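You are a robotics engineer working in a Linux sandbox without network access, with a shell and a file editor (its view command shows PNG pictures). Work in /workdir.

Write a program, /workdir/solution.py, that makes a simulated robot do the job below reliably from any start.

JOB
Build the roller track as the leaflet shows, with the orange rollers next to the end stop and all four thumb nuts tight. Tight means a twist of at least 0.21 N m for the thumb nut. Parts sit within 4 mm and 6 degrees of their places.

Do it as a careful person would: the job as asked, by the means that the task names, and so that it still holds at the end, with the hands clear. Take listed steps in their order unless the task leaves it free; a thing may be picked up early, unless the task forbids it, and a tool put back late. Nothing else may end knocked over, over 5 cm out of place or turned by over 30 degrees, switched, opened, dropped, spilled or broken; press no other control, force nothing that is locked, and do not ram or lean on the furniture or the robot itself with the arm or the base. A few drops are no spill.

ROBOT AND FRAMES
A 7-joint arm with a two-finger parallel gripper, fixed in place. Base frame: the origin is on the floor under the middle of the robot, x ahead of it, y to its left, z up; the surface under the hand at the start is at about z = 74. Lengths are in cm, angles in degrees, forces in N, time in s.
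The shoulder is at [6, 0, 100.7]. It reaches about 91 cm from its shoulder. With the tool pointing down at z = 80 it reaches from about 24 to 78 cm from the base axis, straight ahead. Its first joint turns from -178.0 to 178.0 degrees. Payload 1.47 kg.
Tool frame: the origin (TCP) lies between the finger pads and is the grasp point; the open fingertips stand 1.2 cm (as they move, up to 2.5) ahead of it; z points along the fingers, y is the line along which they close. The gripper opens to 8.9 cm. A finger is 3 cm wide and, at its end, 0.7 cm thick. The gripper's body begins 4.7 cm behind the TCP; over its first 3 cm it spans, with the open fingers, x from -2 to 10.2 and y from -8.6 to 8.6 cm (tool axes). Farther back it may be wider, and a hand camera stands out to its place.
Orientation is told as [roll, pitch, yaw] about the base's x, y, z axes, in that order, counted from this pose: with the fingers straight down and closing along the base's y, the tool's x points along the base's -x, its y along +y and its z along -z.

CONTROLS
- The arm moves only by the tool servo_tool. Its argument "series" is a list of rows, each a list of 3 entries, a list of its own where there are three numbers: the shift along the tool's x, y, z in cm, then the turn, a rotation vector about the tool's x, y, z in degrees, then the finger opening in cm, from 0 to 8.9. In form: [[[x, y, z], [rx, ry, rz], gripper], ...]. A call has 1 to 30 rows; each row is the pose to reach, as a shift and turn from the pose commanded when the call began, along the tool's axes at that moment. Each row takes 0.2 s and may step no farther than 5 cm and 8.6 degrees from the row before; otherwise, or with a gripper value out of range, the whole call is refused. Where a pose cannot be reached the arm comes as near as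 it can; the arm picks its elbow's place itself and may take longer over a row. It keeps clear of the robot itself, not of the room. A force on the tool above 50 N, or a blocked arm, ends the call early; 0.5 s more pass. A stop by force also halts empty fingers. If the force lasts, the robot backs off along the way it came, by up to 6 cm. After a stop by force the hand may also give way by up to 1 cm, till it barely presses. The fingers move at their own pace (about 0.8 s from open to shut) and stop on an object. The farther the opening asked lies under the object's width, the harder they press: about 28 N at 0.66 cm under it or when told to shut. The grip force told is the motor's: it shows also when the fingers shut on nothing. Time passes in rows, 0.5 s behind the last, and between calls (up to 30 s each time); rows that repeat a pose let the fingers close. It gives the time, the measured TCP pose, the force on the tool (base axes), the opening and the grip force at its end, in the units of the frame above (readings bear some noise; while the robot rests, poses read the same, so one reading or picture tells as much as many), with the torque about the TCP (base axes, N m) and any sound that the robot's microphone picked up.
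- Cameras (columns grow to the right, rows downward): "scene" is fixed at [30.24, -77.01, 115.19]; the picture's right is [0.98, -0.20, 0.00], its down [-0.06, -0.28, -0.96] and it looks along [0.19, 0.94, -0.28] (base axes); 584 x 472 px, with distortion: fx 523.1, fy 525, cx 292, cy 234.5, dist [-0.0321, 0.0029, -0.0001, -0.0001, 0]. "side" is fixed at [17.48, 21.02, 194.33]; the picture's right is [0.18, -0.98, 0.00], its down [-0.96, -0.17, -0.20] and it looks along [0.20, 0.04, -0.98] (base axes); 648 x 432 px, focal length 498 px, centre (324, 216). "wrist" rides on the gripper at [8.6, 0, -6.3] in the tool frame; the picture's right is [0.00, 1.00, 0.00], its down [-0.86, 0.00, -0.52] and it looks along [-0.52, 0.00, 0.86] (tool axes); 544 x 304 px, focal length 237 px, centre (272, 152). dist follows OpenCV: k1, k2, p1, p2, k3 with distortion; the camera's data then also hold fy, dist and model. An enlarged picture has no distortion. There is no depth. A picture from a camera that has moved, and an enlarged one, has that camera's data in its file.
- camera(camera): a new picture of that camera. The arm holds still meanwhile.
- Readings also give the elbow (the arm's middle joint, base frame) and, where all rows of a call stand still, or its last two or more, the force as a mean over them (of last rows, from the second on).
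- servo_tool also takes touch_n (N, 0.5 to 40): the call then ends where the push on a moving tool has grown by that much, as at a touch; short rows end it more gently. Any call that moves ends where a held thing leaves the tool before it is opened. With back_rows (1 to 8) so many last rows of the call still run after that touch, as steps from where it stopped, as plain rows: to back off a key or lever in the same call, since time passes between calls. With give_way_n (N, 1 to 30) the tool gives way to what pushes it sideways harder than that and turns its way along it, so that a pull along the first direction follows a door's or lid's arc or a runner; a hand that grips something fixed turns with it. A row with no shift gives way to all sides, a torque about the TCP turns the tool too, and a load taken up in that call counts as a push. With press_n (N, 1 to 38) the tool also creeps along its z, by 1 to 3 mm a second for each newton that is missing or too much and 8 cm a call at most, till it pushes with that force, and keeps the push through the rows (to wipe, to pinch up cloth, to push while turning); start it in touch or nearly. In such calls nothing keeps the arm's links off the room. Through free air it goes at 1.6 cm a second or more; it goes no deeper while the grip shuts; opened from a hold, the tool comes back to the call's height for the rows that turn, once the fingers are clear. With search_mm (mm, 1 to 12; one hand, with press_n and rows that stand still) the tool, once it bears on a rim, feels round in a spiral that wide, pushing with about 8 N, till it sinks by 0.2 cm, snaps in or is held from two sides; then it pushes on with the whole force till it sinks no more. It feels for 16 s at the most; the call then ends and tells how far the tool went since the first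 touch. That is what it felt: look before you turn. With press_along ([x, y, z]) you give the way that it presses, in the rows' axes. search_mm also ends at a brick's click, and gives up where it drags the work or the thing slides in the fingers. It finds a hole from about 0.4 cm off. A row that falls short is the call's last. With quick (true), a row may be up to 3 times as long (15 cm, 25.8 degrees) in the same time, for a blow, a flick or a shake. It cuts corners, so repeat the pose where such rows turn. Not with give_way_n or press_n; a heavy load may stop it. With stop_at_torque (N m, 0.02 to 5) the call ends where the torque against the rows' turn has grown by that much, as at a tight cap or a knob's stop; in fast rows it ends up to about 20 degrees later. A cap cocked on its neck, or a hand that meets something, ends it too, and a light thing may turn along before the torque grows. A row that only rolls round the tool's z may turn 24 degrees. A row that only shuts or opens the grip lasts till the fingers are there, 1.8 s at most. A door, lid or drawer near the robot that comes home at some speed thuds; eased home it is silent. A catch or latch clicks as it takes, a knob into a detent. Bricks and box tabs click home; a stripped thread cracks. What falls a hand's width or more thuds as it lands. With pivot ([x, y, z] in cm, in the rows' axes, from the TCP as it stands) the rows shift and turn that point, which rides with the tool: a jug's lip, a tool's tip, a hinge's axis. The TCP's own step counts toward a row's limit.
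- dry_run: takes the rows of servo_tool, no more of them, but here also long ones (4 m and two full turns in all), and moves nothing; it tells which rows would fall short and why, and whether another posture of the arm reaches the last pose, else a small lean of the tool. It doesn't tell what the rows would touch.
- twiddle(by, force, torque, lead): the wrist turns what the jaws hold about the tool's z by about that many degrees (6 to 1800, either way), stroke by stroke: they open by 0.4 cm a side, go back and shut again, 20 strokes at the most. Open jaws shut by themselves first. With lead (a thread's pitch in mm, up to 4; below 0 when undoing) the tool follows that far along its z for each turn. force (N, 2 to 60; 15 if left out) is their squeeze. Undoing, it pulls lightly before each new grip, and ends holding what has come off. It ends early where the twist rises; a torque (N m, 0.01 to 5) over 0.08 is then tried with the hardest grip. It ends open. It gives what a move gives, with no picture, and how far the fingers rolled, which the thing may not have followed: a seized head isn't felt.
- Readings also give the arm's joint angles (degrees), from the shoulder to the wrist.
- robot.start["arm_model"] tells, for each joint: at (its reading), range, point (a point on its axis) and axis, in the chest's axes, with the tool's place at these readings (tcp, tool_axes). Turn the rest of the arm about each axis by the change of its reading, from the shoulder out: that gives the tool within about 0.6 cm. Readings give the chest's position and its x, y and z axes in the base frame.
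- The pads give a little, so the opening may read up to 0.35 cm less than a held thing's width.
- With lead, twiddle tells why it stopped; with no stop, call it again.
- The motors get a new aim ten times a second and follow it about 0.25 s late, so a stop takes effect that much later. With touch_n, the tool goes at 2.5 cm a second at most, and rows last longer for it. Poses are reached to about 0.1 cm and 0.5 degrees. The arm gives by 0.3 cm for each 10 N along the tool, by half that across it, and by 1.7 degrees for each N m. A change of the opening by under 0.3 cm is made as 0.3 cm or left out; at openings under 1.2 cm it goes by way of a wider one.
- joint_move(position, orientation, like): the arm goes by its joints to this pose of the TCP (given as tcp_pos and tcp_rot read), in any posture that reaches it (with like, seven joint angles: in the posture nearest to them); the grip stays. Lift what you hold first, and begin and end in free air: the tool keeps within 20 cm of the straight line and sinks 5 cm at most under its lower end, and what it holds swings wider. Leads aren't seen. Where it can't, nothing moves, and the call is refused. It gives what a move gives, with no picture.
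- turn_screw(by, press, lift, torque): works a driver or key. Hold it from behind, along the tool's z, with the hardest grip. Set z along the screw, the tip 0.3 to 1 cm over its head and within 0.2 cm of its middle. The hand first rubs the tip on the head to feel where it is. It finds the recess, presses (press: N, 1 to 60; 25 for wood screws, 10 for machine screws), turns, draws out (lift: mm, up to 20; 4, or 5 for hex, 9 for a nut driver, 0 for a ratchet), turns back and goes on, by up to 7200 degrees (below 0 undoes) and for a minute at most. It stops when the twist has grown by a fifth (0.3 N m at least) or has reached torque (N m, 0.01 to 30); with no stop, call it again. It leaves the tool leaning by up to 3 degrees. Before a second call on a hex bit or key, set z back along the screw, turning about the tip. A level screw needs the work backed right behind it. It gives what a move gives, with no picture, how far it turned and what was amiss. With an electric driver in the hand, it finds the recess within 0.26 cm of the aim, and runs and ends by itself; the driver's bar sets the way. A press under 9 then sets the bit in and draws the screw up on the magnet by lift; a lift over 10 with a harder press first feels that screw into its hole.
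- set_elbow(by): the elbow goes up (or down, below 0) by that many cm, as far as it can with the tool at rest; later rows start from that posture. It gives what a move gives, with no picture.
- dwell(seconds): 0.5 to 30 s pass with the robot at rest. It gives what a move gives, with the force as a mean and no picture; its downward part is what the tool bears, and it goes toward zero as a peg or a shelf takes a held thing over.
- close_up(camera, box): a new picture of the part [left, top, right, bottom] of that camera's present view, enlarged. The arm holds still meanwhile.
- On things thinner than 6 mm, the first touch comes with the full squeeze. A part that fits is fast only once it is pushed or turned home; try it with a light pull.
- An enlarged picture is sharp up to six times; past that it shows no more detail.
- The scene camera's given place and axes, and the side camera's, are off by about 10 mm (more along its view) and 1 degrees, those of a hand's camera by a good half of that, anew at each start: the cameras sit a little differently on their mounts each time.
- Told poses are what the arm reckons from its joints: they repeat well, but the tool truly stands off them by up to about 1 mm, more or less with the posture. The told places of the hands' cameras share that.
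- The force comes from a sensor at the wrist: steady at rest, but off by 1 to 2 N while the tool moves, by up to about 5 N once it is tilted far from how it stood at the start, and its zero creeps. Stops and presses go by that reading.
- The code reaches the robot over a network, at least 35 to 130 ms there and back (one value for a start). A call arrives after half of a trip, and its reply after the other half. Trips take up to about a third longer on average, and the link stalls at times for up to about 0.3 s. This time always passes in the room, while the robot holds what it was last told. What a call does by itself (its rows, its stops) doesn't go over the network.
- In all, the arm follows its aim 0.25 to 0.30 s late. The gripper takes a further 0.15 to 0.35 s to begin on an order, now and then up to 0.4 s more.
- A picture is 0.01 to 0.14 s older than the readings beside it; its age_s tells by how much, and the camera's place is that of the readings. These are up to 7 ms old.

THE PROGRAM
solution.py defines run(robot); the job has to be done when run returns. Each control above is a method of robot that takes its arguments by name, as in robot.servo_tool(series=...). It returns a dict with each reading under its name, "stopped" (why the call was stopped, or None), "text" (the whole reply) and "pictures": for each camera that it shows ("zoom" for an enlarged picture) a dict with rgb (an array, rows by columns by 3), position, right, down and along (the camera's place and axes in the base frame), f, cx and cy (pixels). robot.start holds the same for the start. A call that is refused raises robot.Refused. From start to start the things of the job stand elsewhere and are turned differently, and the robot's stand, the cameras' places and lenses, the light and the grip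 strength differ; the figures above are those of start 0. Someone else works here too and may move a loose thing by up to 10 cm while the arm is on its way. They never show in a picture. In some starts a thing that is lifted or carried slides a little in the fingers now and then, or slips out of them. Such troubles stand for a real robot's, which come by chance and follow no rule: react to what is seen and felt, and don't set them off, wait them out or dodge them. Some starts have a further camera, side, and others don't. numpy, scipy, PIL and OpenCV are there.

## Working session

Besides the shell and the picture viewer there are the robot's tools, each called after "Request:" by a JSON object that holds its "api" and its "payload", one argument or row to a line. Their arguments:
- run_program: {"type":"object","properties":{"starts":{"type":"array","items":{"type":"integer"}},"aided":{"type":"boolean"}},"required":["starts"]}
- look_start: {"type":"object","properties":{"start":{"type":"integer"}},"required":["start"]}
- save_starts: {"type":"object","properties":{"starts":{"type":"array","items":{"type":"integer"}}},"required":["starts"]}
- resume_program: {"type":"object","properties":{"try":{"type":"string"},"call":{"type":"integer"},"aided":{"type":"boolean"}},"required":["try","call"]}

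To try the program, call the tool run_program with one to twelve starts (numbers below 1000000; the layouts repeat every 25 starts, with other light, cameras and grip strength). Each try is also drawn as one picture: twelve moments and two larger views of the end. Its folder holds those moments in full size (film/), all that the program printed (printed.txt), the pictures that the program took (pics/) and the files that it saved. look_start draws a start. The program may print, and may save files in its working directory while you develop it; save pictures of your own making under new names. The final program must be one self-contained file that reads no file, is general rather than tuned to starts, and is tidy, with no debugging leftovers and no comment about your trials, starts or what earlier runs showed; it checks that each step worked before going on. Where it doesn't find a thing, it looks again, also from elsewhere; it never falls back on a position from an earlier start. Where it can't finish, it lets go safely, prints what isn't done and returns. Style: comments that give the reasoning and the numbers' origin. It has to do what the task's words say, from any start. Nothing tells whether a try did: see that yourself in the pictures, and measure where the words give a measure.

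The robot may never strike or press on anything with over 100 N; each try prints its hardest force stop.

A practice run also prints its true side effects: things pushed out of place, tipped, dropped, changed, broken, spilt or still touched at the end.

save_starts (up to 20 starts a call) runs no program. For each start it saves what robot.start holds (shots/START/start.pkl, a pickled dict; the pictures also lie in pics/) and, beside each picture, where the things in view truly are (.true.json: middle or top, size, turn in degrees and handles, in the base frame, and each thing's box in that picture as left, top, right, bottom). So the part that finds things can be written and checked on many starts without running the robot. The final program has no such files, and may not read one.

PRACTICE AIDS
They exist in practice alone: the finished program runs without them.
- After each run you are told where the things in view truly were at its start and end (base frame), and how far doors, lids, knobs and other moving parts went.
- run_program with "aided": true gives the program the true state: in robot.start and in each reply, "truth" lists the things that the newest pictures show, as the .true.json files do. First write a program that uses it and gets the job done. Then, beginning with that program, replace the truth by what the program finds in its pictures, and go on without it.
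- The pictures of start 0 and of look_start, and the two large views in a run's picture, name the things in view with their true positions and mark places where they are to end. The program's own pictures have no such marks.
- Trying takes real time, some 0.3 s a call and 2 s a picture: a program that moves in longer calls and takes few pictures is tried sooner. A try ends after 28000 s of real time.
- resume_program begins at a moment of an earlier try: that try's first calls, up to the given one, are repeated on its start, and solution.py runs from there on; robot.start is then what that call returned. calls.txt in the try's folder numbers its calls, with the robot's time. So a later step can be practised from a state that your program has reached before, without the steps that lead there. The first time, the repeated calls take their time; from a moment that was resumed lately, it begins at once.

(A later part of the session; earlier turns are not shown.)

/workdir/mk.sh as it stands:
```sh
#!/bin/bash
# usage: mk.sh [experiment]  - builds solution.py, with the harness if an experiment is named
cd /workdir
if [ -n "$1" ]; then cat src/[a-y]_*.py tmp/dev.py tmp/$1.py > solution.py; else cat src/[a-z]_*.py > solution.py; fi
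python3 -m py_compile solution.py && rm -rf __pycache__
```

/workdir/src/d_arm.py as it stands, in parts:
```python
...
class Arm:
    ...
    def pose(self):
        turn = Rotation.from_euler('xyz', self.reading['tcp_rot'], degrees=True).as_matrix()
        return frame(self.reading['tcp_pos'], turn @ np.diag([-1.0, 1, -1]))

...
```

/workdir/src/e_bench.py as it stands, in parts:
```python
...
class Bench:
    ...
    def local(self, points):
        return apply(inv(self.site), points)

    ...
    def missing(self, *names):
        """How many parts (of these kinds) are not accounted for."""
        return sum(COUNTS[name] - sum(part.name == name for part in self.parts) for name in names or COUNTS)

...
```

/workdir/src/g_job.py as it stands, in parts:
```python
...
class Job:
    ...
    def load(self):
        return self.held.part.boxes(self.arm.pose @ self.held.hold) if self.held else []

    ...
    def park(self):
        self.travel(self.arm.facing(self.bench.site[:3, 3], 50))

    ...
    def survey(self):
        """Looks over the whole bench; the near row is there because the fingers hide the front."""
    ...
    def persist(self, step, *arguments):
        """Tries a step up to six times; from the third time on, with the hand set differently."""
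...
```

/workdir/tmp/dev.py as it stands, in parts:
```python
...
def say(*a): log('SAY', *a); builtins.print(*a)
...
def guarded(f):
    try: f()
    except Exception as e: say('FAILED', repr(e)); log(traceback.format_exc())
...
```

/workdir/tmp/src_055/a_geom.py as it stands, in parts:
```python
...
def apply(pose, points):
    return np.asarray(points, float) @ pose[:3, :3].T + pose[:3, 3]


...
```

```bash
cd /workdir; cat src/f_plan.py
```

```text
# ---------------------------------------------------------------- choosing a grasp

PINCH = 0.9  # held no deeper than this, a rail or bar can rock between the fingertips
# For each part: its width between the pads; how far over its middle the fingers' depth is
# counted from; the depths to try, best first; and how far from its middle it may be held.
GRIPS = {'rail': (2.0, RAIL_HEIGHT / 2, (2.4, PINCH), 4), 'bar': (2.2, BAR_HEIGHT / 2, (1.35, PINCH), 4),
         'end stop': (1.6, STOP_HEIGHT / 2, (1.9,), 2),
         'steel roller': (2.7, 0, (0.85, 0.6, 0.4), 6), 'orange roller': (2.7, 0, (0.85, 0.6, 0.4), 6),
         'sleeve': (2.0, SLEEVE_HEIGHT / 2, (2.0,), 0), 'nut': (2.9, NUT_HEIGHT / 2, (1.3,), 0),
         'rail on its side': (RAIL_HEIGHT, 1.0, (1.75, 1.0), 4), 'bar on its side': (BAR_HEIGHT, 1.1, (1.9, PINCH), 4),
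         'end stop on its side': (STOP_HEIGHT, 0.8, (1.35,), 2), 'end stop on end': (1.6, 6.0, (1.9,), 0),
         'axle': (0.8, 0, (1.6, 1.2), 0)}
LONG = ('rail', 'bar')  # these go onto two studs at once
THREAD_LENGTH, THREAD_PLAY = 1.75, 0.21  # a stud's threaded end, and the play of a hole on it
FREE_TILT = 2.0  # what the play on the plain shank allows a rail
NUT_OPENING = 3.8
TIP_GAP = 0.2  # between the bench and fingertips that go as deep as they can
# Set down this far aslant, a rail on its teeth or a bar on its side settles a quarter turn further.
TIPPING = {'rail': 40, 'bar on its side': 46}  # they balance at 29 and 36
# To stand other toppled parts up: the axis and width between the pads; how much wider they may
# open; the hand's pitches to start from (90 further on, the camera has to clear the bench); and
# how high the fingertips are before and after.  A rail has to turn about its length, so it is
# held by its middle tooth: the fingertips, 0.7 thick, just fit the slots.  The end stop is too
# long for that, so it is first stood on end; held near its top, it stays clear of the palm.
QUARTER_TURNS = {'sleeve': (1, 2.0, 1.2, (54,), (0, 0)), 'nut': (1, 2.9, 1.2, (54,), (0, 0)),
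                 'rail on its side': (0, SLOTS[1] - SLOTS[0] - SLOT_WIDTH, SLOT_WIDTH - 0.7, (54, 46, 62),
                                      (0, RAIL_HEIGHT - SLOT_DEPTH)),
                 'end stop on its side': (2, STOP_HEIGHT, 1.2, (54, 46), (0, 8.5)),
                 'end stop on end': (1, 1.6, 1.2, (54, 46), (7.5, 3.0))}


class Seat:
    """A place for a part, and how far above it the part is clear of everything."""

    def __init__(self, name, pose, rise):
        self.name, self.pose, self.rise = name, pose, rise
        self.part = None
        self.twist = 0.0  # what a nut in it has been seen to bear


class Grasp:
    """`hold` is the part's pose in the tool frame; `start` and `end` are its poses when it is
    taken and let go, as the hand sees them (a round part looks the same from many sides)."""

    def __init__(self, part, seat, hold, start, end, width, opening):
        self.part, self.seat, self.hold, self.start, self.end = part, seat, hold, start, end
        self.width, self.opening = width, opening
        self.taken = None  # the tool's pose at the grip
        self.bias, self.quality = np.eye(4), 0.8  # of the camera's first sight of it in the fingers


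def bears_roller(hold):
    """Whether a roller's weight (2 N) can't turn it out of the pads.  They touch it along a line;
    with a friction of 0.4 at the weakest grip (20 N), that bears a lever of twice its length."""
    along = np.arange(-7.3, 7.35, 0.1)
    x, _, z = apply(hold, along[:, None] * X).T
    line = along[(abs(x) < 1.65) & (z < fingertip(2 * ROLLER_RADIUS))]
    return len(line) > 10 and abs(line.mean()) < 2 * 0.1 * len(line)


def holds(name):
    """The ways to hold a part, plainest first: (cost, hold, depth).  A pitch keeps the pads flat on it."""
    width, anchor, depths, farthest = GRIPS[name]
    ways = []
    for pitch, offset, depth in itertools.product(range(-40, 41, 5), range(-farthest, farthest + 1, 2), depths):
        axes = tool_axes(0, pitch)
        past = (depth - 1.6 * abs(axes[2, 0])) / -axes[2, 2]  # the pad's lower corner is at that depth
        tool = frame([offset, 0, anchor] - (fingertip(width) - past) * axes[:, 2], axes)
        if past > (-0.3 if name in ROLLERS else 0.3):  # the pad's middle line has to get about that far
            ways.append((abs(pitch) / 20 + abs(offset) / 3 + 0.7 * depths.index(depth), inv(tool), depth))
    return sorted(ways, key=lambda way: way[0])


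def lying_as(part):
    if part.upright or part.inverted or part.name in RINGS + ROLLERS:
        return part.name
    return part.name + (' on end' if part.on_end else ' on its side')


def toppled_holds(part):
    """The same for a toppled part, which is only carried.  A ring is taken from straight above."""
    if part.name in RINGS:
        tcp = Z * (TIP_GAP + fingertip(GRIPS[part.name][0]) - part.posture[2, 3])
        ways = [(0, inv(frame(tcp, tool_axes(0))), 0)]
    else:
        ways = holds(lying_as(part))
    return [(cost, hold @ frame(axes=rot(Z * turn) @ part.posture[:3, :3]), depth)
            for cost, hold, depth in ways for turn in (0, 180)]


def likenesses(name, pose):
    """The poses in which a part would look just the same, and how awkward each is."""
    turns = range(0, 360, 15) if name in RINGS else (0, 180)
    rolls = sorted(range(-45, 46, 5), key=abs) if name in ROLLERS else (0,)
    return [(abs(roll) / 15, pose @ frame(axes=rot(Z * turn) @ rot(X * roll))) for roll in rolls for turn in turns]


def hand_skin(opening):
    return np.vstack([skin(finger_boxes(opening), 0.8), HAND_SKIN])


class Planner:
    def __init__(self, arm, bench):
        self.arm, self.bench = arm, bench
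        self.shunned = []  # tool poses at which something went wrong

    def rocked(self, name, pose, hold, tilt, play):
        """The tool pose with the hand tipped about a rail's or bar's length.  The part tips
        along as far as its play on the studs allows; for the rest it rocks in the fingers."""
        half, along = SHAPES[name].half[2], self.bench.plate[:3, 0]
        engaged = np.clip(self.bench.plate[2, 3] + STUD_HEIGHT - pose[2, 3] + half, 0, 2 * half)
        allowed = min(tilt, np.degrees(np.arctan2(play, engaged)))
        part = turned(pose, along * allowed, pose[:3, 3] + Z * (engaged / 2 - half))
        return turned(part @ inv(hold), along * (tilt - allowed), apply(part, Z * (half - PINCH / 2)))

    def tool_for(self, name, pose, hold):
        """The tool pose that has a part at this pose, and the tilt that this takes where the
        far studs lie beyond the upright hand's reach."""
        if name not in LONG:
            return pose @ inv(hold), 0
        for tilt in np.arange(0, 25, 0.25):
            tool = self.rocked(name, pose, hold, tilt, THREAD_PLAY)
            if self.arm.spare(tool) > LEAST_SPARE + np.clip((tilt - FREE_TILT) / 3, 0, 1):  # rocking takes some room
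                break
        return tool, tilt

    def strain(self, tools, hand, obstacles):
        """How awkward it is to be at these poses; inf if the arm can't or the hand would touch."""
        if min(map(self.arm.spare, tools)) < LEAST_SPARE or not self.arm.reaches(tools[0], LEAST_SPARE):
            return np.inf
        room = np.ones(len(obstacles))
        for tool in tools:
            room = np.minimum(room, clearances(apply(tool, hand), obstacles))
            if room.min() < 0.12:
                return np.inf
        return (4 * (np.maximum(0.6 - room, 0) ** 2).sum() + (self.arm.swing(tools[0]) / 130) ** 4
                + max(0, 1 - self.arm.spare(tools[0]))
                + sum(1.5 for pose in self.shunned if np.less(gap(pose, tools[0]), (6, 20)).all()))

    def blindness(self, tool, name, pose, obstacles):
        """The share of a part's top that is hidden from the camera just before and after the grip."""
        eye = apply(tool @ frame(-4 * Z), self.arm.tool_to_camera[:3, 3])
        marks = apply(pose, Z * SHAPES[name].half[2] + 0.7 * np.array([X, -X, Y, -Y]))
        return hidden(marks, eye, obstacles).mean()

    def stance(self, seat, hold, opening, obstacles, most_tilt, limit):
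        """The cheapest way to have the hand at a seat, back out and lift: (cost, part's pose)."""
        hand, best = hand_skin(opening), None
        ways = likenesses(seat.name, seat.pose)
        for cost, alike in sorted(ways, key=lambda way: way[0] + abs(self.arm.swing(way[1] @ inv(hold))) / 1000):
            if cost >= limit:
                break
            tools, tilts = zip(*[self.tool_for(seat.name if most_tilt else None, shifted(alike, Z * up), hold)
                                 for up in (0, 1.2, seat.rise + 0.7)])
            if tilts[-1] <= most_tilt:
                backs = [tools[0] @ frame(-back * Z) for back in (1.2, 4)]
                if most_tilt:  # once it is off a fitted part, the hand may draw in
                    backs[1] = self.arm.within(backs[1])
                cost += min(tilts[-1], 4) / 2 + self.strain([*tools, *backs], hand, obstacles)
                if cost < limit:
                    cost += 4 * self.blindness(tools[0], seat.name, alike, obstacles)
                if cost < limit:
                    limit, best = cost, alike
        return (np.inf, None) if best is None else (limit, best)

    def grasp(self, part, seat, on_track=True, limit=10.0):
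        """The best grasp for bringing the part to the seat, or None."""
        obstacles, width, best = self.bench.obstacles(part), GRIPS[lying_as(part)][0], None
        for cost, hold, depth in holds(part.name) if part.upright else toppled_holds(part):
            if cost >= limit:
                break
            if part.name in ROLLERS and not bears_roller(hold):
                continue
            most_tilt = on_track * (20 if depth == PINCH else FREE_TILT)
            placing, end = self.stance(seat, hold, width + 0.6, obstacles, most_tilt, limit - cost)
            for extra, opening in ((0, width + 1.2), (0.4, width + 0.6)) if end is not None else ():
                total = cost + placing + extra
                taking, start = self.stance(Seat(part.name, part.pose, 3.3), hold, opening, obstacles, 0, limit - total)
                if start is not None:
                    limit = total + taking
                    best = Grasp(part, seat, hold, start, end, width, opening)
        return best

    def quarter_turn(self, part, pose):
        """The best grasp for turning a part that lies like this a quarter turn towards upright,
        on the spot and about the line between the pads; or None."""
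        axis, width, play, pitches, floors = QUARTER_TURNS[lying_as(part)]
        obstacles, best, limit = self.bench.obstacles(part), None, 8.0
        hand, fingers = hand_skin(width + play), skin(finger_boxes(width), 99)
        for pitch, side, (_, start) in itertools.product(pitches, (-90, 90), likenesses(part.name, pose)):
            before, after = (tool_axes(bearing(start[:3, axis]) + side, angle) for angle in (pitch, pitch - 90))
            turn = after @ before.T
            axes = turn @ start[:3, :3]
            if abs(start[2, axis]) > 0.1 or (part.name in ('rail', 'nut') and axes[2, 2] < start[2, 2]):
                continue
            # The TCP's place follows from how low the fingertips may go before and after.  Ending
            # 0.5 high lets the pads reach that much further, across a ring's middle.
            heights = abs(np.array([start[2, :3], axes[2]])) @ part.shape.half + [0, 0.5]
            end = frame(start[:3, 3] + Z * (heights[1] - heights[0]), axes)
            rises = TIP_GAP + np.array(floors) - heights - [(fingers @ tool[2]).min() for tool in (before, after)]
            hold = inv(frame(start[:3, 3] + np.linalg.solve([Z, turn[2], before[:, 1]], [*rises, 0]), before)) @ start
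            cost = sum(self.strain([tool, tool @ frame(-4 * Z)], hand, obstacles)
                       for tool in (start @ inv(hold), end @ inv(hold)))
            if cost < limit and clearances(skin(part.boxes(end)), obstacles[1:]).min() > 0.3:
                limit, best = cost, Grasp(part, Seat(part.name, end, 2.0), hold, start, end, width, width + play)
        return best

    def slide(self, part):
        """The best grasp for drawing a roller nearer along its length, or None.  Up to 5.3 from its
        middle the tray bears the weight, so any hold will do, even on the axle, 0.5 from the body."""
        obstacles, best, limit = self.bench.obstacles(part), None, 16.0
        nearer = part.pose[:3, 0] * np.sign(part.pose[:3, 0] @ (self.arm.shoulder - part.place))
        groove = min(self.bench.grooves, key=lambda groove: gap(groove, part.pose)[0], default=part.pose)
        drawn = np.clip((part.pose - groove)[:3, 3] @ nearer, 0, 5.3)
        on_axle = [(cost + 2.5, hold @ frame(9.4 * X), depth) for cost, hold, depth in holds('axle')
                   if hold[2, 0] > -0.01]  # the hand must not lean over the body
        for width, ways in ((GRIPS[part.name][0], holds(part.name)), (GRIPS['axle'][0], on_axle)):
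            hand = hand_skin(width + 0.7)
            for (cost, hold, _), (extra, start) in itertools.product(ways, likenesses(part.name, part.pose)):
                strain = 0
                for way in np.arange(0, 5.31 - drawn, 0.53):
                    if cost + extra + strain + 1.5 * drawn >= limit:
                        break
                    end = shifted(start, way * nearer)
                    tool = end @ inv(hold)
                    strain = max(strain, self.strain([tool, tool @ frame(-4 * Z)], hand, obstacles))
                    total = cost + extra + strain + 1.5 * (5.3 - way)
                    if way > 1 and total < limit:
                        limit, best = total, Grasp(part, Seat(part.name, end, 0), hold, start, end, width, width + 0.7)
        return best

    def errand(self, part):
        """A grasp that leaves a part nearer, clear of its neighbours or nearer to upright."""
        grasp, places = None, self.bench.free_places(part)
        if not part.upright and lying_as(part) in TIPPING:
            places = [shifted(turned(pose, TIPPING[lying_as(part)] * side * pose[:3, 0], pose[:3, 3]), 0.25 * Z)
                      for pose in places[:6] for side in (1, -1)] + places
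        elif not part.upright:
            grasp = None if part.askew else self.quarter_turn(part, part.pose)
            places = (pose for pose in places if self.quarter_turn(part, pose))
        grasps = (self.grasp(part, Seat(part.name, pose, 2.0), on_track=False, limit=14) for pose in places)
        grasp = grasp or next(filter(None, itertools.islice(grasps, 16)), None)
        return self.slide(part) if grasp is None and part.name in ROLLERS else grasp

    def drag(self, part):
        """For a flat part: a tool pose with the shut fingers just over its middle, and the shift
        sideways that gives it the most room; or None."""
        obstacles, hand, side = self.bench.obstacles(part), hand_skin(0), rot(Z * part.heading)[:, 1]
        room = {way: clearances(skin(part.boxes(shifted(part.pose, way * side))), obstacles[1:], 2.0).min()
                for way in sorted(np.arange(-3, 3.1, 0.25), key=abs)}
        way, height = max(room, key=room.get), part.posture[2, 3]
        if part.name in RINGS or height > 1.1 or room[way] < room[0] + 0.4:  # a taller one would tip
            return None
        for pitch, turn in itertools.product(sorted(range(-30, 31, 5), key=abs), (0, 180)):
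            axes = tool_axes(part.heading + turn, pitch)
            tip = axes @ [-1.6 * np.sign(pitch), 0, fingertip(0)]  # the lowest point
            tool = frame(part.place + Z * (height + 0.6) - tip, axes)
            if self.strain([tool, shifted(tool, way * side), shifted(tool, 3 * Z)], hand, obstacles) < 2.5:
                return tool, way * side
        return None

    def stroke(self, seat):
        """Tool poses 4 degrees apart that turn a seated nut clockwise by up to 152 degrees.
        At a far stud the hand leans, so it has to swing about the stud, not its own axis."""
        obstacles, hand = self.bench.obstacles(seat.part), hand_skin(NUT_OPENING)
        away = self.arm.outward(seat.pose[:3, 3])
        for halves, (_, hold, _) in itertools.product(((76, 60, 44), (28, 16)), holds('nut')):
            for half, middle in itertools.product(halves, (0, 20, -20, 40, -40)):
                tools = [frame(seat.pose[:3, 3], rot(Z * (away + middle - turn))) @ inv(hold)
                         for turn in range(-half, half + 1, 4)]
                if all(self.strain([tool, shifted(tool, Z), shifted(tool, Z) @ frame(-3 * Z)], hand, obstacles) < 2.5
                       for tool in tools[::-2]):
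                    return tools
        raise Trouble('there is no room to turn the nut')


def leaflet_steps(plate):
    """The seats in the leaflet's order; of each kind the far ones come first."""
    def seat(name, x, y, height, rise=None, turn=0):
        half = SHAPES[name].half[2]
        return Seat(name, plate @ frame((x, y, height), rot(Z * turn)), rise or STUD_HEIGHT - height + half)

    sleeves, bars = RAIL_HEIGHT + SLEEVE_HEIGHT / 2, RAIL_HEIGHT + SLEEVE_HEIGHT + BAR_HEIGHT / 2
    return [*[seat('rail', 0, y, RAIL_HEIGHT / 2) for y in (STUD_Y, -STUD_Y)],
            *[seat('steel roller' if k < 4 else 'orange roller', x, 0, ROLLER_AXIS_HEIGHT,
                   RAIL_HEIGHT - ROLLER_AXIS_HEIGHT + ROLLER_RADIUS, 90) for k, x in enumerate(SLOTS)],
            seat('end stop', STUD_X, 0, STOP_HEIGHT / 2, 2.6, 90),
            *[seat('sleeve', x, y, sleeves) for x, y in STUDS],
            *[seat('bar', 0, y, bars) for y in (STUD_Y, -STUD_Y)],
            *[seat('nut', x, y, bars + (BAR_HEIGHT + NUT_HEIGHT) / 2) for x, y in STUDS]]
```

```bash
cd /workdir; cat src/g_job.py src/z_main.py
```

```text
# ---------------------------------------------------------------- the job

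THREAD_PITCH = 0.125  # M8
NUT_START = 0.7  # a nut slips on to this height over its seat; there its thread takes
TIGHT = 0.21  # as asked
SURELY_TIGHT = TIGHT + 0.08  # a margin for the sensor's noise (0.02) and its creeping zero (0.04)
PULL_TO = 0.36  # well over that, and about all that the pads' friction can pass on to a nut


class Job:
    def __init__(self, robot):
        self.arm = Arm(robot)
        self.bench = Bench(self.arm)
        self.planner = Planner(self.arm, self.bench)
        self.held = None  # the grasp in force
        self.outlooks = itertools.cycle((0, 5, -5))  # each new survey looks from a little further along
        self.troubles = (Trouble, robot.Refused)

    # -------- getting about

    def load(self):
        return self.held.part.boxes(self.arm.pose @ self.held.hold) if self.held else []

    def aloft(self, pose):
        """The way from a pose to where the hand and its load clear the studs and the leaflet."""
        points = skin(finger_boxes(2) + HAND + (self.held.part.boxes(self.held.hold) if self.held else []), 99)
        clear = self.bench.plate[2, 3] + STUD_HEIGHT + (0.7 if self.held else 2.3)  # a load is carried low
        rise = max(0, clear - apply(pose, points)[:, 2].min())
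        way = [pose] + [self.arm.within(shifted(pose, Z * lift)) for lift in (min(rise, 4), rise)]
        way.append(shifted(way[-1], -self.bench.site[:3, 1] * max(0, self.bench.local(way[-1][:3, 3])[1] - 2)))
        return way

    def travel(self, goal):
        self.arm.raise_elbow()
        way = self.aloft(self.arm.aim)[1:] + self.aloft(goal)[::-1]
        self.arm.move(*way, step=2.5 if self.held else 3.5)

    def park(self):
        self.travel(self.arm.facing(self.bench.site[:3, 3], 50))

    def look(self, target, distance, across=None):
        """Pictures from above.  The fingers hide the picture's lower middle, so a long thing
        is best seen lying across it."""
        arm = self.arm
        arm.raise_elbow()
        if arm.twist > 70:
            self.park()
            arm.unwind(arm.aim)
        swing = 0 if across is None else (bearing(across) - arm.outward(target)) % 180 - 90
        self.travel(arm.facing(target, distance, swing))
        return arm.overview(2)

    def survey(self):
        """Looks over the whole bench; the near row is there because the fingers hide the front."""
        views, site = [], self.bench.site @ frame(next(self.outlooks) * X)
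        self.arm.opening = 0.8
        for x, y in ((36, 4), (0, 4), (-36, 4), (-32, -17), (0, -19), (32, -17)):
            views += self.look(apply(site, [x, y, 0]), 44, site[:3, 0])
        self.bench.locate_leaflet(views)
        for name, place in self.bench.last_seen.items():
            if self.bench.missing(name) and name not in RINGS:
                with suppress(Trouble):  # the views from above may still show it
                    self.seek_fallen(name, np.r_[place[:2], self.bench.level + 3.5])  # midway up the track
        self.bench.recognise(views)

    def seek_fallen(self, name, place):
        arm, views, reach = self.arm, [], 10 + SHAPES[name].half[0]
        arm.opening = 8.9  # wide open, the fingers leave the picture's middle free
        for swing, pitch in ((0, 31), (70, 5), (-70, 5)):
            self.travel(arm.facing(place, 15 + reach, swing, pitch))
            views.append(arm.close_up([(frame(place), np.array([reach, reach, 0]))]))
        self.bench.recognise_fallen(name, place, views)

    def follow_track(self):
        """The plate lies loose on the bench, so its place is made sure of before the hand goes
        down to it.  A near view is good to 0.2; a move is measured from above.  Tells the move."""
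        arm, bench, before = self.arm, self.bench, self.bench.plate
        if bench.see_track(arm.overview(), self.load())[1] > 0.25:
            views = self.look(before[:3, 3], 40, before[:3, 0])
            pose, moved = bench.see_track(views, self.load(), anywhere=True)
            if moved == np.inf:
                raise Trouble('the track is not where it was')
            if moved > 0.2:
                bench.move_track(pose)
        return bench.plate @ inv(before)

    # -------- taking a part

    def find(self, name):
        """The nearest loose part of a kind, sought afresh from close by, and the views of it.  One
        that lies askew is in the way, so it comes first; a toppled one needs room, so it comes last."""
        bench = self.bench
        for _ in range(3):
            if not bench.loose(name):
                break
            known = min(bench.loose(name),
                        key=lambda part: (not part.askew, not part.upright, norm(part.place - self.arm.shoulder)))
            self.arm.opening = GRIPS[name][0] + 1.2
            views = self.look(known.place, 22 + 0.8 * known.shape.half[0], None if name in RINGS else known.pose[:3, 0])
            if not known.askew:
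                bench.forget(known)
            bench.recognise(views)
            for part in bench.loose(name):
                if norm(part.place - known.place) < 1.5:
                    return part, views
            if bench.missing():
                break
        raise Trouble(f'the {name} is not where it was')

    def pick(self, grasp, views):
        arm, bench, part = self.arm, self.bench, grasp.part
        arm.opening = grasp.opening
        self.travel(grasp.start @ inv(grasp.hold) @ frame(-4 * Z))
        view = arm.close_up(part.boxes())
        pose, quality = bench.measure(part, [view])
        if quality < 0.45 or gap(pose, part.pose)[0] > 0.4:
            raise Trouble(f'the {part.name} is no longer where it was')
        likeness = inv(part.pose) @ grasp.start
        part.pose = bench.measure(part, [view] + views)[0]
        grasp.start = part.pose @ likeness
        tool = grasp.taken = grasp.start @ inv(grasp.hold)
        arm.move(tool @ frame(-3.5 * Z))
        arm.move(tool, step=0.4, touch_n=5)
        arm.grip(0)
        self.held, part.askew = grasp, False
        self.confirm_grip()
        # The camera judges changes of the hold better than the hold itself, unless that is far off.
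        seen, quality = self.sight_in_hand()
        along = (inv(grasp.hold) @ seen)[0, 3]
        if abs(along) > 0.25 and quality > 0.7:
            grasp.hold = grasp.hold @ frame(along * X)
        if gap(seen, grasp.hold)[0] < 0.35 and quality > 0.45:
            grasp.bias, grasp.quality = inv(seen) @ grasp.hold, quality

    def gripping(self, width):
        return width - 0.45 < self.arm.width < width + 0.35  # the pads give by up to 0.35

    def confirm_grip(self):
        if not self.gripping(self.held.width):
            raise Trouble(f'the {self.held.part.name} is not in the fingers')

    def sight_in_hand(self):
        """The part's pose in the fingers.  It may slide and turn in the pads' plane, most readily
        downwards.  Left out is what the camera can't tell: a plain part's place along its length
        with no end in sight, and a roller's tilt."""
        arm, grasp, name = self.arm, self.held, self.held.part.name
        view, shape = arm.close_up(self.load()), SHAPES[name]
        pose = view.tool @ grasp.hold @ inv(grasp.bias)
        axes, tilts = pose[:3, :3], name not in ROLLERS
        along = name != 'bar' if tilts else view.shows(apply(pose, [[7.6, 0, 1.2]]))[0]
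        leeway, best = ((0.3 if tilts else 0.1) * along, 0.1, 0.3, 0.5 * tilts, 2 * tilts, 0.5), (pose, -1)
        for k, spans in enumerate(([0] * 6, (0, 0, 1.2, 0, 0, 0), (1.5 * along, 0, 1.2, 0, 8 * tilts, 0))):
            if k < 2 or best[1] < 0.75 * grasp.quality:
                fit = refine(shape, search(shape, pose, [view], spans, axes), [view], leeway, axes)
                best = fit if fit[1] > best[1] + 0.08 else best
        return inv(view.tool) @ best[0], best[1]

    def inspect(self):
        """Brings the hold up to date, in case the part has slid."""
        self.confirm_grip()
        grasp = self.held
        seen, quality = self.sight_in_hand()
        if quality < 0.5 * grasp.quality:
            raise Trouble(f'the {grasp.part.name} has shifted in the fingers')
        distance, angle = gap(seen @ grasp.bias, grasp.hold)
        if distance > 0.08 or angle > 1.5:  # less is the noise of measuring
            grasp.hold = seen @ grasp.bias

    # -------- putting it in

    def tool_over(self, height):
        grasp = self.held
        name = grasp.part.name if grasp.seat in self.bench.seats else None  # only studs let it rock
        return self.planner.tool_for(name, shifted(grasp.end, Z * height), grasp.hold)

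    def height(self):
        """How far the held part is over its seat."""
        return (self.arm.pose @ self.held.hold - self.held.end)[2, 3]

    def hover(self, seat):
        self.travel(self.tool_over(seat.rise + 0.7)[0])
        self.held.end = self.follow_track() @ self.held.end
        if gap(self.arm.aim, self.tool_over(seat.rise + 0.7)[0])[0] > 1:
            self.travel(self.tool_over(seat.rise + 0.7)[0])
        self.inspect()
        self.arm.move(self.tool_over(seat.rise + 0.5)[0])

    def descend(self, lowest, aside=0.0):
        """Down the planned line, until the part touches something."""
        heights = [*np.arange(self.height() - 0.1, lowest, -0.2), lowest, lowest]
        self.arm.follow([shifted(self.tool_over(height)[0], aside) for height in heights], touch_n=5)
        self.confirm_grip()

    def lower(self, seat, lowest):
        """Down to a height over the seat; where the part catches, the hand feels its way on."""
        arm, aside = self.arm, np.zeros(3)
        while True:
            before = self.height()
            self.descend(lowest - 0.4, aside)
            caught = self.height()
            if caught > lowest + 0.2:
                arm.feel(7)
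            if seat.name not in ROLLERS:  # a roller that tips as one end catches would seem to have slid
                self.inspect()
            if self.height() > max(lowest + 0.45, caught - 0.3):
                arm.feel(9, search_mm=4)
            elif self.height() < lowest + 0.45:
                return
            aside = (arm.pose - self.tool_over(self.height())[0])[:3, 3] * [1, 1, 0]
            if self.height() > before - 0.2 or norm(aside) > 0.7:  # more than slips and errors explain
                raise Trouble(f'the {seat.name} does not go in')

    def hook(self, seat, tilt):
        """A tipped part goes onto the studs' threads until it wedges.  Tipping the hand further
        rocks it upright between the fingertips, and friction keeps it so as the hand comes back."""
        grasp, hold, shank = self.held, self.held.hold, seat.rise - THREAD_LENGTH
        self.lower(seat, seat.rise - min(THREAD_PLAY / np.radians(tilt), THREAD_LENGTH) - 0.1)
        for _ in range(2):
            pose = shifted(grasp.end, Z * self.height())
            engaged = min(seat.rise - self.height(), 2 * grasp.part.shape.half[2])
            further = tilt + np.degrees(THREAD_PLAY / engaged) + 1.5  # 1.5 of it springs back
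            for way in ((further, THREAD_PLAY), (tilt, 0)):
                tool = self.planner.rocked(seat.name, pose, hold, *way)
                self.arm.follow(self.arm.path([tool], 0.4) + [tool] * 2)
            grasp.hold = inv(tool) @ pose
            self.descend(shank - 1.0)
            if self.height() < shank - 0.6:
                break

    def insert(self, seat):
        self.hover(seat)
        tilt = self.tool_over(seat.rise - 1)[1]
        if tilt > FREE_TILT + 1:
            self.hook(seat, tilt)
        self.lower(seat, NUT_START * (seat.name == 'nut'))
        self.enter(seat, self.held.part)
        self.release()

    def enter(self, seat, part):
        """Notes that the part is in the seat."""
        seat.part, part.fitted = part, True
        part.pose = shifted(seat.pose, Z * NUT_START * (seat.name == 'nut'))

    def release(self):
        grasp, self.held = self.held, None
        self.arm.let_go(min(grasp.width + 0.6, grasp.opening))

    def set_down(self, tool):
        """Lays the held part down by touch, with the hand at about this pose.  A roller that
        can't be lifted is drawn there."""
        arm, grasp = self.arm, self.held
        if grasp.seat.rise == 0:
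            arm.follow(arm.path([tool], 0.3) + [tool] * 2, touch_n=8)
        else:
            self.travel(shifted(tool, 2.5 * Z))
            arm.follow([shifted(tool, Z * height) for height in np.arange(2.3, -0.7, -0.2)], touch_n=4)
        grasp.part.pose = arm.pose @ grasp.hold
        self.release()

    def check(self, seat):
        """Measures a fitted part, from afar too if the nearest view leaves doubt.  One that has
        caught on something stands at least 1.2 too high."""
        part = seat.part
        for distance in (0, 22 + 0.8 * part.shape.half[0], 35):
            views = self.look(part.place, distance, part.pose[:3, 0]) if distance else [self.arm.close_up(part.boxes())]
            screens, axes, along = self.bench.obstacles(part)[1:], part.pose[:3, :3], part.name not in LONG
            pose = search(part.shape, part.pose, views, (0.3 * along, 0.3, 0, 0, 0, 0), axes, screens, 0.1)
            pose, quality = refine(part.shape, pose, views, (0.3 * along, 0.3, 0.5, 0, 0, 0.5), axes, screens)
            error = (inv(part.pose) @ pose)[:3, 3]
            if quality > 0.5 and norm(error[:2]) < 0.4 and abs(error[2]) < 0.6:
                return pose
        self.bench.forget(part)
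        seat.part = None
        raise Trouble(f'the {seat.name} is not in its place')

    def make_room(self, part, views):
        """A grasp that takes the nearest loose neighbour of a part away, or None."""
        for other in self.bench.neighbours(part):
            other.pose = self.bench.measure(other, views)[0]
            grasp = self.planner.errand(other)
            if grasp is not None:
                return grasp
        return None

    def drag(self, parts):
        """Where parts lie too close for the fingers to get between them, draws one aside under
        the fingertips, which hold on it better than it does on the bench."""
        arm = self.arm
        for part in parts:
            tool, way = self.planner.drag(part) or (None, None)
            if tool is not None:
                arm.opening = 0
                self.travel(shifted(tool, Z))
                arm.follow([shifted(tool, Z * height) for height in np.arange(0.8, -1.5, -0.2)], touch_n=4)
                arm.feel(12)
                arm.feel(12, way)
                part.pose = shifted(part.pose, way)
                return arm.move(arm.within(shifted(arm.aim, 3 * Z)), step=1.5)
        raise Trouble(f'the {parts[0].name} cannot be gripped as its place needs')

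    def fit(self, seat):
        """Fits a part.  One that can't be gripped as its seat needs is first laid better or given room."""
        for _ in range(6):  # a nut on its head may need two moves and two quarter turns
            part, views = self.find(seat.name)
            grasp = self.planner.grasp(part, seat) if part.upright else None
            grasp = grasp or self.planner.errand(part) or self.make_room(part, views)
            if grasp is None:
                self.drag([part, *self.bench.neighbours(part)])
                continue
            self.pick(grasp, views)
            if grasp.seat is seat:
                self.insert(seat)
                return self.check(seat)
            self.set_down(grasp.end @ inv(grasp.hold))
        raise Trouble(f'the {seat.name} still does not lie as its place needs')

    # -------- the nuts

    def take_hold(self, tools, height):
        """Swings the open hand through these poses and grips the nut.  Gives the force and
        the moment before the grip, which are the sensor's zero in this posture."""
        arm = self.arm
        arm.move(*[shifted(tool, Z * height) for tool in tools])
        zero = arm.force, arm.moment
        arm.grip(0)
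        if not self.gripping(GRIPS['nut'][0]):
            raise Trouble('the fingers missed the nut')
        return zero

    def approach(self, seat):
        """Brings the open hand over a nut on its stud.  Gives the stroke and the nut's height."""
        self.arm.opening = NUT_OPENING
        self.travel(shifted(self.planner.stroke(seat)[0], Z) @ frame(-3 * Z))
        self.follow_track()
        height = (self.check(seat) - seat.pose)[2, 3]
        stroke = self.planner.stroke(seat)
        over = shifted(stroke[0], Z) @ frame(-3 * Z)
        if gap(self.arm.aim, over)[0] > 1:  # it took a second look from elsewhere
            self.travel(over)
        return stroke, max(height, 0)

    def run_down(self, seat):
        """Turns the nut down stroke by stroke until it meets the bar."""
        arm = self.arm
        stroke, height = self.approach(seat)
        sweep, back = 4 * (len(stroke) - 1), stroke[:1]
        for _ in range(int((height / THREAD_PITCH + 2) * 360 / sweep)):  # two turns to spare
            self.take_hold(back, height)
            heights = np.maximum(height - THREAD_PITCH / 90 * np.arange(len(stroke)), 0)
            stopped = arm.follow([shifted(tool, Z * up) for tool, up in zip(stroke, heights)][2::2], stop_at_torque=0.2)
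            arm.grip(NUT_OPENING)
            reached = int(np.argmin([gap(arm.pose, tool)[1] for tool in stroke]))
            height, back = heights[reached], stroke[reached:0:-6] + stroke[:1]
            seat.part.pose = shifted(seat.pose, Z * height)
            if stopped and height < 0.15:
                return arm.let_go(NUT_OPENING)
        raise Trouble('the nut does not come down onto the bar')

    def pull_tight(self, seat, least):
        """Turns the nut on in small steps until it bears the twist at rest.  (Moving, it shows
        more than it keeps.)  The pads hold best on its flats, which come by every 45 degrees."""
        arm = self.arm
        stroke, height = self.approach(seat)
        if height > 0.15:
            raise Trouble('the nut stands off the bar')
        force, moment = self.take_hold(stroke[:1], 0)
        seat.twist = 0
        for tool in stroke[1:]:
            arm.follow([tool] * 4)
            lever = (arm.pose - seat.pose)[:3, 3] / 100  # from the stud to the TCP, in m
            seat.twist = max(seat.twist, (arm.moment - moment + np.cross(lever, arm.force - force))[2])
            if seat.twist > PULL_TO:
                break
        arm.let_go(NUT_OPENING)
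        if seat.twist < least:
            raise Trouble(f'the nut bears only {seat.twist:.2f} N m')

    # -------- the whole

    def at_seat(self, margin):
        """Whether the held part is in its seat on the track, or at most this far from clear of it."""
        grasp = self.held
        return (grasp.seat in self.bench.seats
                and gap(self.arm.pose @ grasp.hold, grasp.end)[0] < grasp.seat.rise + margin)

    def withdraw(self):
        """Draws the held part out of its seat.  Tells whether it came."""
        while self.at_seat(1) and self.height() < self.held.seat.rise:
            before = self.height()
            self.arm.follow([self.tool_over(before + 0.3 * k)[0] for k in range(1, 9)], give_way_n=4)
            self.arm.aim = self.arm.pose
            if self.height() < before + 0.5:
                return False
        return self.gripping(self.held.width)

    def empty_hand(self):
        """Lays a held part back.  One that stays behind at its seat may be in all the same."""
        arm, grasp = self.arm, self.held
        if grasp is not None and self.gripping(grasp.width) and self.withdraw():
            return self.set_down(grasp.taken)
        left_at_seat, self.held = grasp is not None and self.at_seat(2), None
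        if left_at_seat:
            self.enter(grasp.seat, grasp.part)
        elif grasp is not None:
            grasp.part.pose = arm.pose @ grasp.hold
            self.bench.forget(grasp.part)
        arm.let_go(max(arm.opening, arm.width + 0.6))
        if left_at_seat:
            with suppress(Trouble):
                self.check(grasp.seat)

    def complete(self, seat):
        if seat.part is None:
            self.fit(seat)
        if seat.name == 'nut':
            self.run_down(seat)
            self.pull_tight(seat, TIGHT)

    def persist(self, step, *arguments):
        """Tries a step up to six times; from the third time on, with the hand set differently."""
        self.planner.shunned = []
        for attempt in range(6):
            try:
                if attempt:
                    self.empty_hand()
                    if self.bench.leaflet is not None and self.bench.missing():
                        self.survey()
                return step(*arguments)
            except self.troubles as trouble:
                print(f'Trouble: {trouble}')
                self.planner.shunned += [self.arm.aim] * (attempt > 0)
        raise Trouble('six tries at one step have failed')

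    def build(self):
        self.persist(self.bench.locate_plate)
        self.persist(self.survey)
        for seat in self.bench.seats:
            self.persist(self.complete, seat)
        for seat in self.bench.seats[-4:]:  # a bar settles as its second nut is done up
            self.persist(self.pull_tight, seat, SURELY_TIGHT)
        self.persist(self.park)

    def abandon(self):
        """Leaves the hand empty and clear of the work, as far as the arm can still do that."""
        with suppress(*self.troubles):
            self.empty_hand()
        with suppress(*self.troubles):
            if self.held is not None:  # it can't be laid back: down onto whatever is under it
                arm = self.arm
                arm.follow(arm.path([shifted(arm.aim, Z * (self.bench.level - arm.aim[2, 3]))], 0.3), touch_n=4)
                self.release()
            if self.bench.site is not None:
                self.park()

    def undone(self):
        seats = self.bench.seats or leaflet_steps(np.eye(4))
        return [f'fit {seat.name}' if seat.part is None else 'tighten nut' for seat in seats
                if seat.part is None or (seat.name == 'nut' and seat.twist < SURELY_TIGHT)]

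    def run(self):
        try:
            self.build()
        except Trouble as trouble:
            print(f'Stopped: {trouble}')
            self.abandon()
        if self.undone():
            print('Not done: ' + ', '.join(self.undone()))
        else:
            twists = ', '.join(f'{seat.twist:.2f}' for seat in self.bench.seats[-4:])
            print(f'The track is built; its nuts bear {twists} N m.')


def run(robot):
    Job(robot).run()
```

```bash
cd /workdir; grep -n "STATE\|SAY\|====" runs/055_start179/log.txt | tail -30; cat tmp/inj.py; cat tmp/x4.py; cat tmp/x6.py; cat tmp/x9.py; cat tmp/x0.py; cat tmp/sum.py; ls runs | tail -20
```

```text
327:==== sleeve [15.  -8.5  5.1]
328:STATE 354
349:==== bar [0.  8.5 7.4]
350:STATE 375
370:==== bar [ 0.  -8.5  7.4]
371:STATE 395
382:SAY [407] ['heard: thud']
383:SAY [407] Trouble: stopped in row 12: the held thing left the tool; the commanded pose is now the measured one
398:SAY FALLEN none cpu13 [(array([-30.74,  -6.01,   0.26]), -23.0, 90)]
400:==== bar [ 0.  -8.5  7.4]
401:STATE 447
402:SAY [447] Trouble: the bar is not where it was
418:SAY FALLEN none cpu12 [(array([-30.74,  -6.01,   0.26]), -23.0, 90)]
420:==== bar [ 0.  -8.5  7.4]
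421:STATE 488
422:SAY [488] Trouble: the bar is not where it was
474:SAY FALLEN none cpu15 [(array([-30.74,  -6.01,   0.26]), -23.0, 90)]
476:==== bar [ 0.  -8.5  7.4]
477:STATE 565
478:SAY [565] Trouble: the bar is not where it was
530:SAY FALLEN none cpu14 [(array([-30.74,  -6.01,   0.26]), -23.0, 90)]
532:==== bar [ 0.  -8.5  7.4]
533:STATE 642
534:SAY [642] Trouble: the bar is not where it was
571:SAY FALLEN none cpu15 [(array([-30.74,  -6.01,   0.26]), -23.0, 90)]
573:==== bar [ 0.  -8.5  7.4]
574:STATE 704
575:SAY [704] Trouble: the bar is not where it was
576:SAY [704] Stopped: six tries at one step have failed
581:SAY [708] Not done: fit bar, fit nut, fit nut, fit nut, fit nut
def inject(job, names, seed, lo=0.3, hi=1.0):
    rng = np.random.default_rng(seed); done = set(); hover = job.hover; arm = job.arm
    def dropping(seat):
        if seat.name not in names or id(seat) in done: return hover(seat)
        done.add(id(seat)); goal = job.tool_over(seat.rise + 0.7)[0]; arm.raise_elbow()
        poses = arm.path(job.aloft(arm.aim)[1:] + job.aloft(goal)[::-1], 2.5)
        k = int(rng.uniform(lo, hi) * len(poses)); share = k / len(poses)
        if k > 24: arm.follow(poses[:k - 24]); poses, k = poses[k - 24:], 24
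        poses = (poses + [poses[-1]] * 5)[:k + 4]; rows = []
        for j, pose in enumerate(poses):
            c = inv(arm.aim) @ pose; rows.append([c[:3, 3].tolist(), rotvec(c[:3, :3]).tolist(), 0.0 if j < k - 1 else job.held.width + 0.7])
        arm.reading = arm.robot.servo_tool(series=rows); arm.aim = arm.pose; arm.opening = job.held.width + 0.7
        arm.reading = arm.robot.dwell(seconds=1)
        say('DROP', seat.name, f'{share:.2f}', job.bench.local((arm.pose @ job.held.hold)[:3, 3]))
        raise Trouble('dropped')
    job.hover = dropping
def seed_of(robot): return int(robot.start['pictures']['wrist']['rgb'].astype(int).sum())
def inject(job, names, seed, lo=0.3, hi=1.0):
    rng = np.random.default_rng(seed); done = set(); hover = job.hover; arm = job.arm
    def dropping(seat):
        if seat.name not in names or id(seat) in done: return hover(seat)
        done.add(id(seat)); goal = job.tool_over(seat.rise + 0.7)[0]; arm.raise_elbow()
        poses = arm.path(job.aloft(arm.aim)[1:] + job.aloft(goal)[::-1], 2.5)
        k = int(rng.uniform(lo, hi) * len(poses)); share = k / len(poses)
        if k > 24: arm.follow(poses[:k - 24]); poses, k = poses[k - 24:], 24
        poses = (poses + [poses[-1]] * 5)[:k + 4]; rows = []
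        for j, pose in enumerate(poses):
            c = inv(arm.aim) @ pose; rows.append([c[:3, 3].tolist(), rotvec(c[:3, :3]).tolist(), 0.0 if j < k - 1 else job.held.width + 0.7])
        arm.reading = arm.robot.servo_tool(series=rows); arm.aim = arm.pose; arm.opening = job.held.width + 0.7
        arm.reading = arm.robot.dwell(seconds=1)
        say('DROP', seat.name, f'{share:.2f}', job.bench.local((arm.pose @ job.held.hold)[:3, 3]))
        raise Trouble('dropped')
    job.hover = dropping
def seed_of(robot): return int(robot.start['pictures']['wrist']['rgb'].astype(int).sum())

def run(robot):
    job = fresh(robot); inject(job, ('rail',), seed_of(robot), 0.1, 0.8)
    def go():
        job.persist(job.bench.locate_plate); job.persist(job.survey)
        for seat in job.bench.seats[:2]: job.persist(job.complete, seat)
        say('ALL IN')
    guarded(go); job.park()
def inject(job, names, seed, lo=0.3, hi=1.0):
    rng = np.random.default_rng(seed); done = set(); hover = job.hover; arm = job.arm
    def dropping(seat):
        if seat.name not in names or id(seat) in done: return hover(seat)
        done.add(id(seat)); goal = job.tool_over(seat.rise + 0.7)[0]; arm.raise_elbow()
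        poses = arm.path(job.aloft(arm.aim)[1:] + job.aloft(goal)[::-1], 2.5)
        k = int(rng.uniform(lo, hi) * len(poses)); share = k / len(poses)
        if k > 24: arm.follow(poses[:k - 24]); poses, k = poses[k - 24:], 24
        poses = (poses + [poses[-1]] * 5)[:k + 4]; rows = []
        for j, pose in enumerate(poses):
            c = inv(arm.aim) @ pose; rows.append([c[:3, 3].tolist(), rotvec(c[:3, :3]).tolist(), 0.0 if j < k - 1 else job.held.width + 0.7])
        arm.reading = arm.robot.servo_tool(series=rows); arm.aim = arm.pose; arm.opening = job.held.width + 0.7
        arm.reading = arm.robot.dwell(seconds=1)
        say('DROP', seat.name, f'{share:.2f}', job.bench.local((arm.pose @ job.held.hold)[:3, 3]))
        raise Trouble('dropped')
    job.hover = dropping
def seed_of(robot): return int(robot.start['pictures']['wrist']['rgb'].astype(int).sum())

def run(robot):
    job = fresh(robot); inject(job, ROLLERS, seed_of(robot), 0.2)
    def go():
        job.persist(job.bench.locate_plate); job.persist(job.survey)
        for seat in job.bench.seats[:8]: job.persist(job.complete, seat)
        say('ALL IN')
    guarded(go); job.park()
def _skip(s, seat, *a): seat.twist = 0.3
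Job.run_down = _skip; Job.pull_tight = _skip
def run(robot):
    guarded(fresh(robot).run)
def run(robot):
    guarded(fresh(robot).run)
import re,glob,sys
import numpy as np
for f in sorted(glob.glob(f'/workdir/runs/{sys.argv[1]}_*/log.txt')):
    L=open(f).read().split('\n'); name=f.split('/')[-2]
    tq=[(float(m[1]),float(m[2])) for l in L if (m:=re.match(r'TRACK .*q([\d.]+) max([\d.]+)',l))]
    ok=[t for t in tq if t[0]>0.4]
    n=lambda s: sum(s in l for l in L)
    print(name,'track',len(tq),'low',len(tq)-len(ok),'wide',n('TRACK wide'),'moved',n('MOVED'),'maxnoise',np.sort([t[1] for t in ok])[-3:],'search',n('search_mm'),'tight',n('TIGHT'),'elbow',n('set_e'),'joint',n('joint'))
    for l in L:
        if (m:=re.match(r'INSPECT (.*?) \[(.*?)\] \[(.*?)\] q([\d.]+)',l)):
            d=np.array(m[2].split(),float); r=np.array(m[3].split(),float)
            if np.linalg.norm(d)>0.27 or abs(r).max()>2.5 or float(m[4])<0.5: print('    ',l[:150])
        if (m:=re.match(r'MEASURE (.*?) fitted \[(.*?)\] \[(.*?)\] q([\d.]+)',l)):
            d=np.array(m[2].split(),float)
            if np.linalg.norm(d)>0.3 or float(m[4])<0.55: print('    ',l[:150])
053_start155
053_start157
053_start158
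053_start159
053_start160
053_start161
054_start152
055_start175
055_start176
055_start177
055_start178
055_start179
055_start180
055_start181
055_start182
055_start183
055_start184
055_start185
055_start186
056_start186
```

```bash
cd /workdir; cat > tmp/x8.py <<'EOF'
def run(robot):
    job = load(robot, '/workdir/runs/055_start179/state_447.pkl')
    def go():
        b = job.bench
        say([(p.name, b.local(p.place)) for p in b.parts if not p.fitted], b.missing())
        b.last_seen['bar'] = apply(b.site, [-30, -6, 0])
        job.survey()
        say([(p.name, b.local(p.place), p.pose[2, :3]) for p in b.parts if not p.fitted], b.missing())
        job.persist(job.complete, job.bench.seats[14]); say('IN')
    guarded(go); job.park()
EOF
./mk.sh x8
```

```text
(no output)
```

Request:
{"api": "resume_program", "payload": {
  "try": "055_start179",
  "call": 447,
  "aided": true
}}

```text
start 179: the program ran to its end; ended at 1027 s after 79 calls; force stops 0; side effects: none; picture: runs/057_start179/film.png
truly, at the start (base frame, cm): slotted side rail middle [60.7, 8.7, 75.8], turned 6.0 degrees; guide bar middle [62.6, 20.0, 74.8], turned 1.0 degrees; slotted side rail middle [70.5, 15.5, 75.8], turned 0.0 degrees; guide bar middle [63.8, 26.3, 74.8], turned -7.0 degrees; steel roller middle [49.4, -53.4, 76.2], turned 0.0 degrees; steel roller middle [60.1, -51.9, 76.2], turned 0.0 degrees; steel roller middle [65.4, -51.1, 76.2], turned 0.0 degrees; steel roller middle [76.1, -49.6, 76.2], turned 0.0 degrees; brake roller middle [54.7, -52.6, 76.2], turned 0.0 degrees; brake roller middle [70.8, -50.3, 76.2], turned 0.0 degrees; spacer sleeve middle [48.3, -10.5, 75.5], turned 86.0 degrees; spacer sleeve middle [42.4, -2.8, 75.5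], turned 151.0 degrees; spacer sleeve middle [54.7, -3.2, 75.5], turned -63.0 degrees; spacer sleeve middle [53.0, -33.5, 75.5], turned 9.0 degrees; end stop middle [49.9, -27.1, 77.1], turned 75.0 degrees; thumb nut middle [47.9, 1.1, 74.8], turned 143.0 degrees
truly, at the end (base frame, cm): slotted side rail middle [77.1, -14.1, 76.6], turned -90.0 degrees; guide bar middle [77.0, -14.0, 82.2], turned 90.0 degrees; slotted side rail middle [59.9, -14.1, 76.6], turned -90.0 degrees; guide bar middle [60.0, -14.1, 82.2], turned 90.0 degrees; steel roller middle [68.5, -2.6, 77.5], turned -90.0 degrees; steel roller middle [68.5, -7.2, 77.5], turned -90.0 degrees; steel roller middle [68.4, -11.8, 77.5], turned 90.0 degrees; steel roller middle [68.5, -16.4, 77.5], turned -90.0 degrees; brake roller middle [68.4, -20.9, 77.5], turned -90.0 degrees; brake roller middle [68.5, -25.6, 77.5], turned -90.0 degrees; spacer sleeve middle [77.0, -29.1, 79.9], turned 26.0 degrees; spacer sleeve middle [77.0, 1.0, 79.9], turned -149.0 degrees; spacer sleeve middle [60.0, 0.9, 79.9], turned -64.0 degrees; spacer sleeve middle [60.0, -29.1, 79.9], turned 24.0 degrees; end stop middle [68.5, -29.0, 77.9], turned 90.0 degrees; thumb nut middle [47.9, 1.1, 74.8], turned 143.0 degrees
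[('nut', array([-15.13, -20.59,   0.  ])), ('nut', array([ -8.71, -19.99,   0.  ])), ('nut', array([ -0.78, -14.8 ,   0.  ])), ('nut', array([  7.2, -23. ,   0. ]))] 1
FALLEN bar [-30.78  -6.     0.37] [ 54.34 -81.76 -88.31] TRUE[-0.01 -0.04 -0.11] yaw-23.0 tilt90 cpu27
[('nut', array([-15.13, -20.59,   0.  ]), array([0., 0., 1.])), ('nut', array([ -8.71, -19.99,   0.  ]), array([0., 0., 1.])), ('nut', array([ -0.78, -14.8 ,   0.  ]), array([0., 0., 1.])), ('nut', array([  7.2, -23. ,   0. ]), array([0., 0., 1.])), ('bar', array([-30.78,  -6.  ,   0.37]), array([0.  , 1.  , 0.08]))] 0
IN
```

```bash
cd /workdir; grep -v "^  #" runs/057_start179/log.txt | cut -c1-200 | tail -40
```

```text
SAY [('nut', array([-15.13, -20.59,   0.  ])), ('nut', array([ -8.71, -19.99,   0.  ])), ('nut', array([ -0.78, -14.8 ,   0.  ])), ('nut', array([  7.2, -23. ,   0. ]))] 1
LEAFLET [-2.87 19.29 -0.8 ] [ 0.    0.   -3.96] 0.7894736842105263
SAY FALLEN bar [-30.78  -6.     0.37] [ 54.34 -81.76 -88.31] TRUE[-0.01 -0.04 -0.11] yaw-23.0 tilt90 cpu27
RECOGNISE 19 cpu0.9
SAY [('nut', array([-15.13, -20.59,   0.  ]), array([0., 0., 1.])), ('nut', array([ -8.71, -19.99,   0.  ]), array([0., 0., 1.])), ('nut', array([ -0.78, -14.8 ,   0.  ]), array([0., 0., 1.])), ('nut'
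==== bar [ 0.  -8.5  7.4]
STATE 487
RECOGNISE 19 cpu0.1
PLAN bar at [-30.78  -6.     0.37] p0 tip[-0.11  0.48  0.  ] r86/44 sw140/-18 o2.8 cpu1.2
ERRAND bar (np.float64(0.1), np.float64(-0.7), array([-30.78,  -6.  ,   0.37]), array([-42.  ,  -8.  ,   0.55])) cpu3.0
MEASURE bar loose [ 0.12 -0.01  0.1 ] [-0.   -0.04 -0.  ] q1.00 TRUE[-0.01 -0.04 -0.11] yaw-23.0 tilt90
INSPECT bar [-0.   -0.09  0.02] [-0.   -0.39 -0.1 ] q1.00 TRUE[-0.02 -0.08 -0.17] yaw-23.0 tilt90
RECOGNISE 19 cpu4.5
PLAN bar at [-41.22  -8.04   0.  ] p-0 tip[ 0.    0.   -0.55] r0/0 sw-27/-75 o3.4000000000000004 cpu0.1
MEASURE bar loose [0.   0.02 0.  ] [ 0.    0.   -0.06] q1.00 TRUE[ 0.02  0.02 -0.04] yaw179.0 tilt0
INSPECT bar [ 0.   -0.01 -0.03] [ 0.   -0.16  0.02] q1.00 TRUE[ 0.02  0.02 -0.08] yaw179.0 tilt0
TRACK  [0.07 0.03 0.  ] [ 0.    0.   -0.01] q0.80 max0.08 cpu0.3
INSPECT bar [-0.  0. -0.] [-0.   -0.13 -0.02] q0.92 TRUE[ 0.02 -0.04 -0.11] yaw90.0 tilt0
INSPECT bar [-0.   -0.    0.03] [0.   0.04 0.01] q0.92 TRUE[ 0.03 -0.06 -0.07] yaw90.0 tilt0
LOWER h-0.00 [-0.02  0.01]
MEASURE bar fitted [ 0.   -0.04  0.02] [0.   0.   0.01] q1.00 1 TRUE[ 0.02 -0.06 -0.04] yaw90.0 tilt0
SAY IN
```

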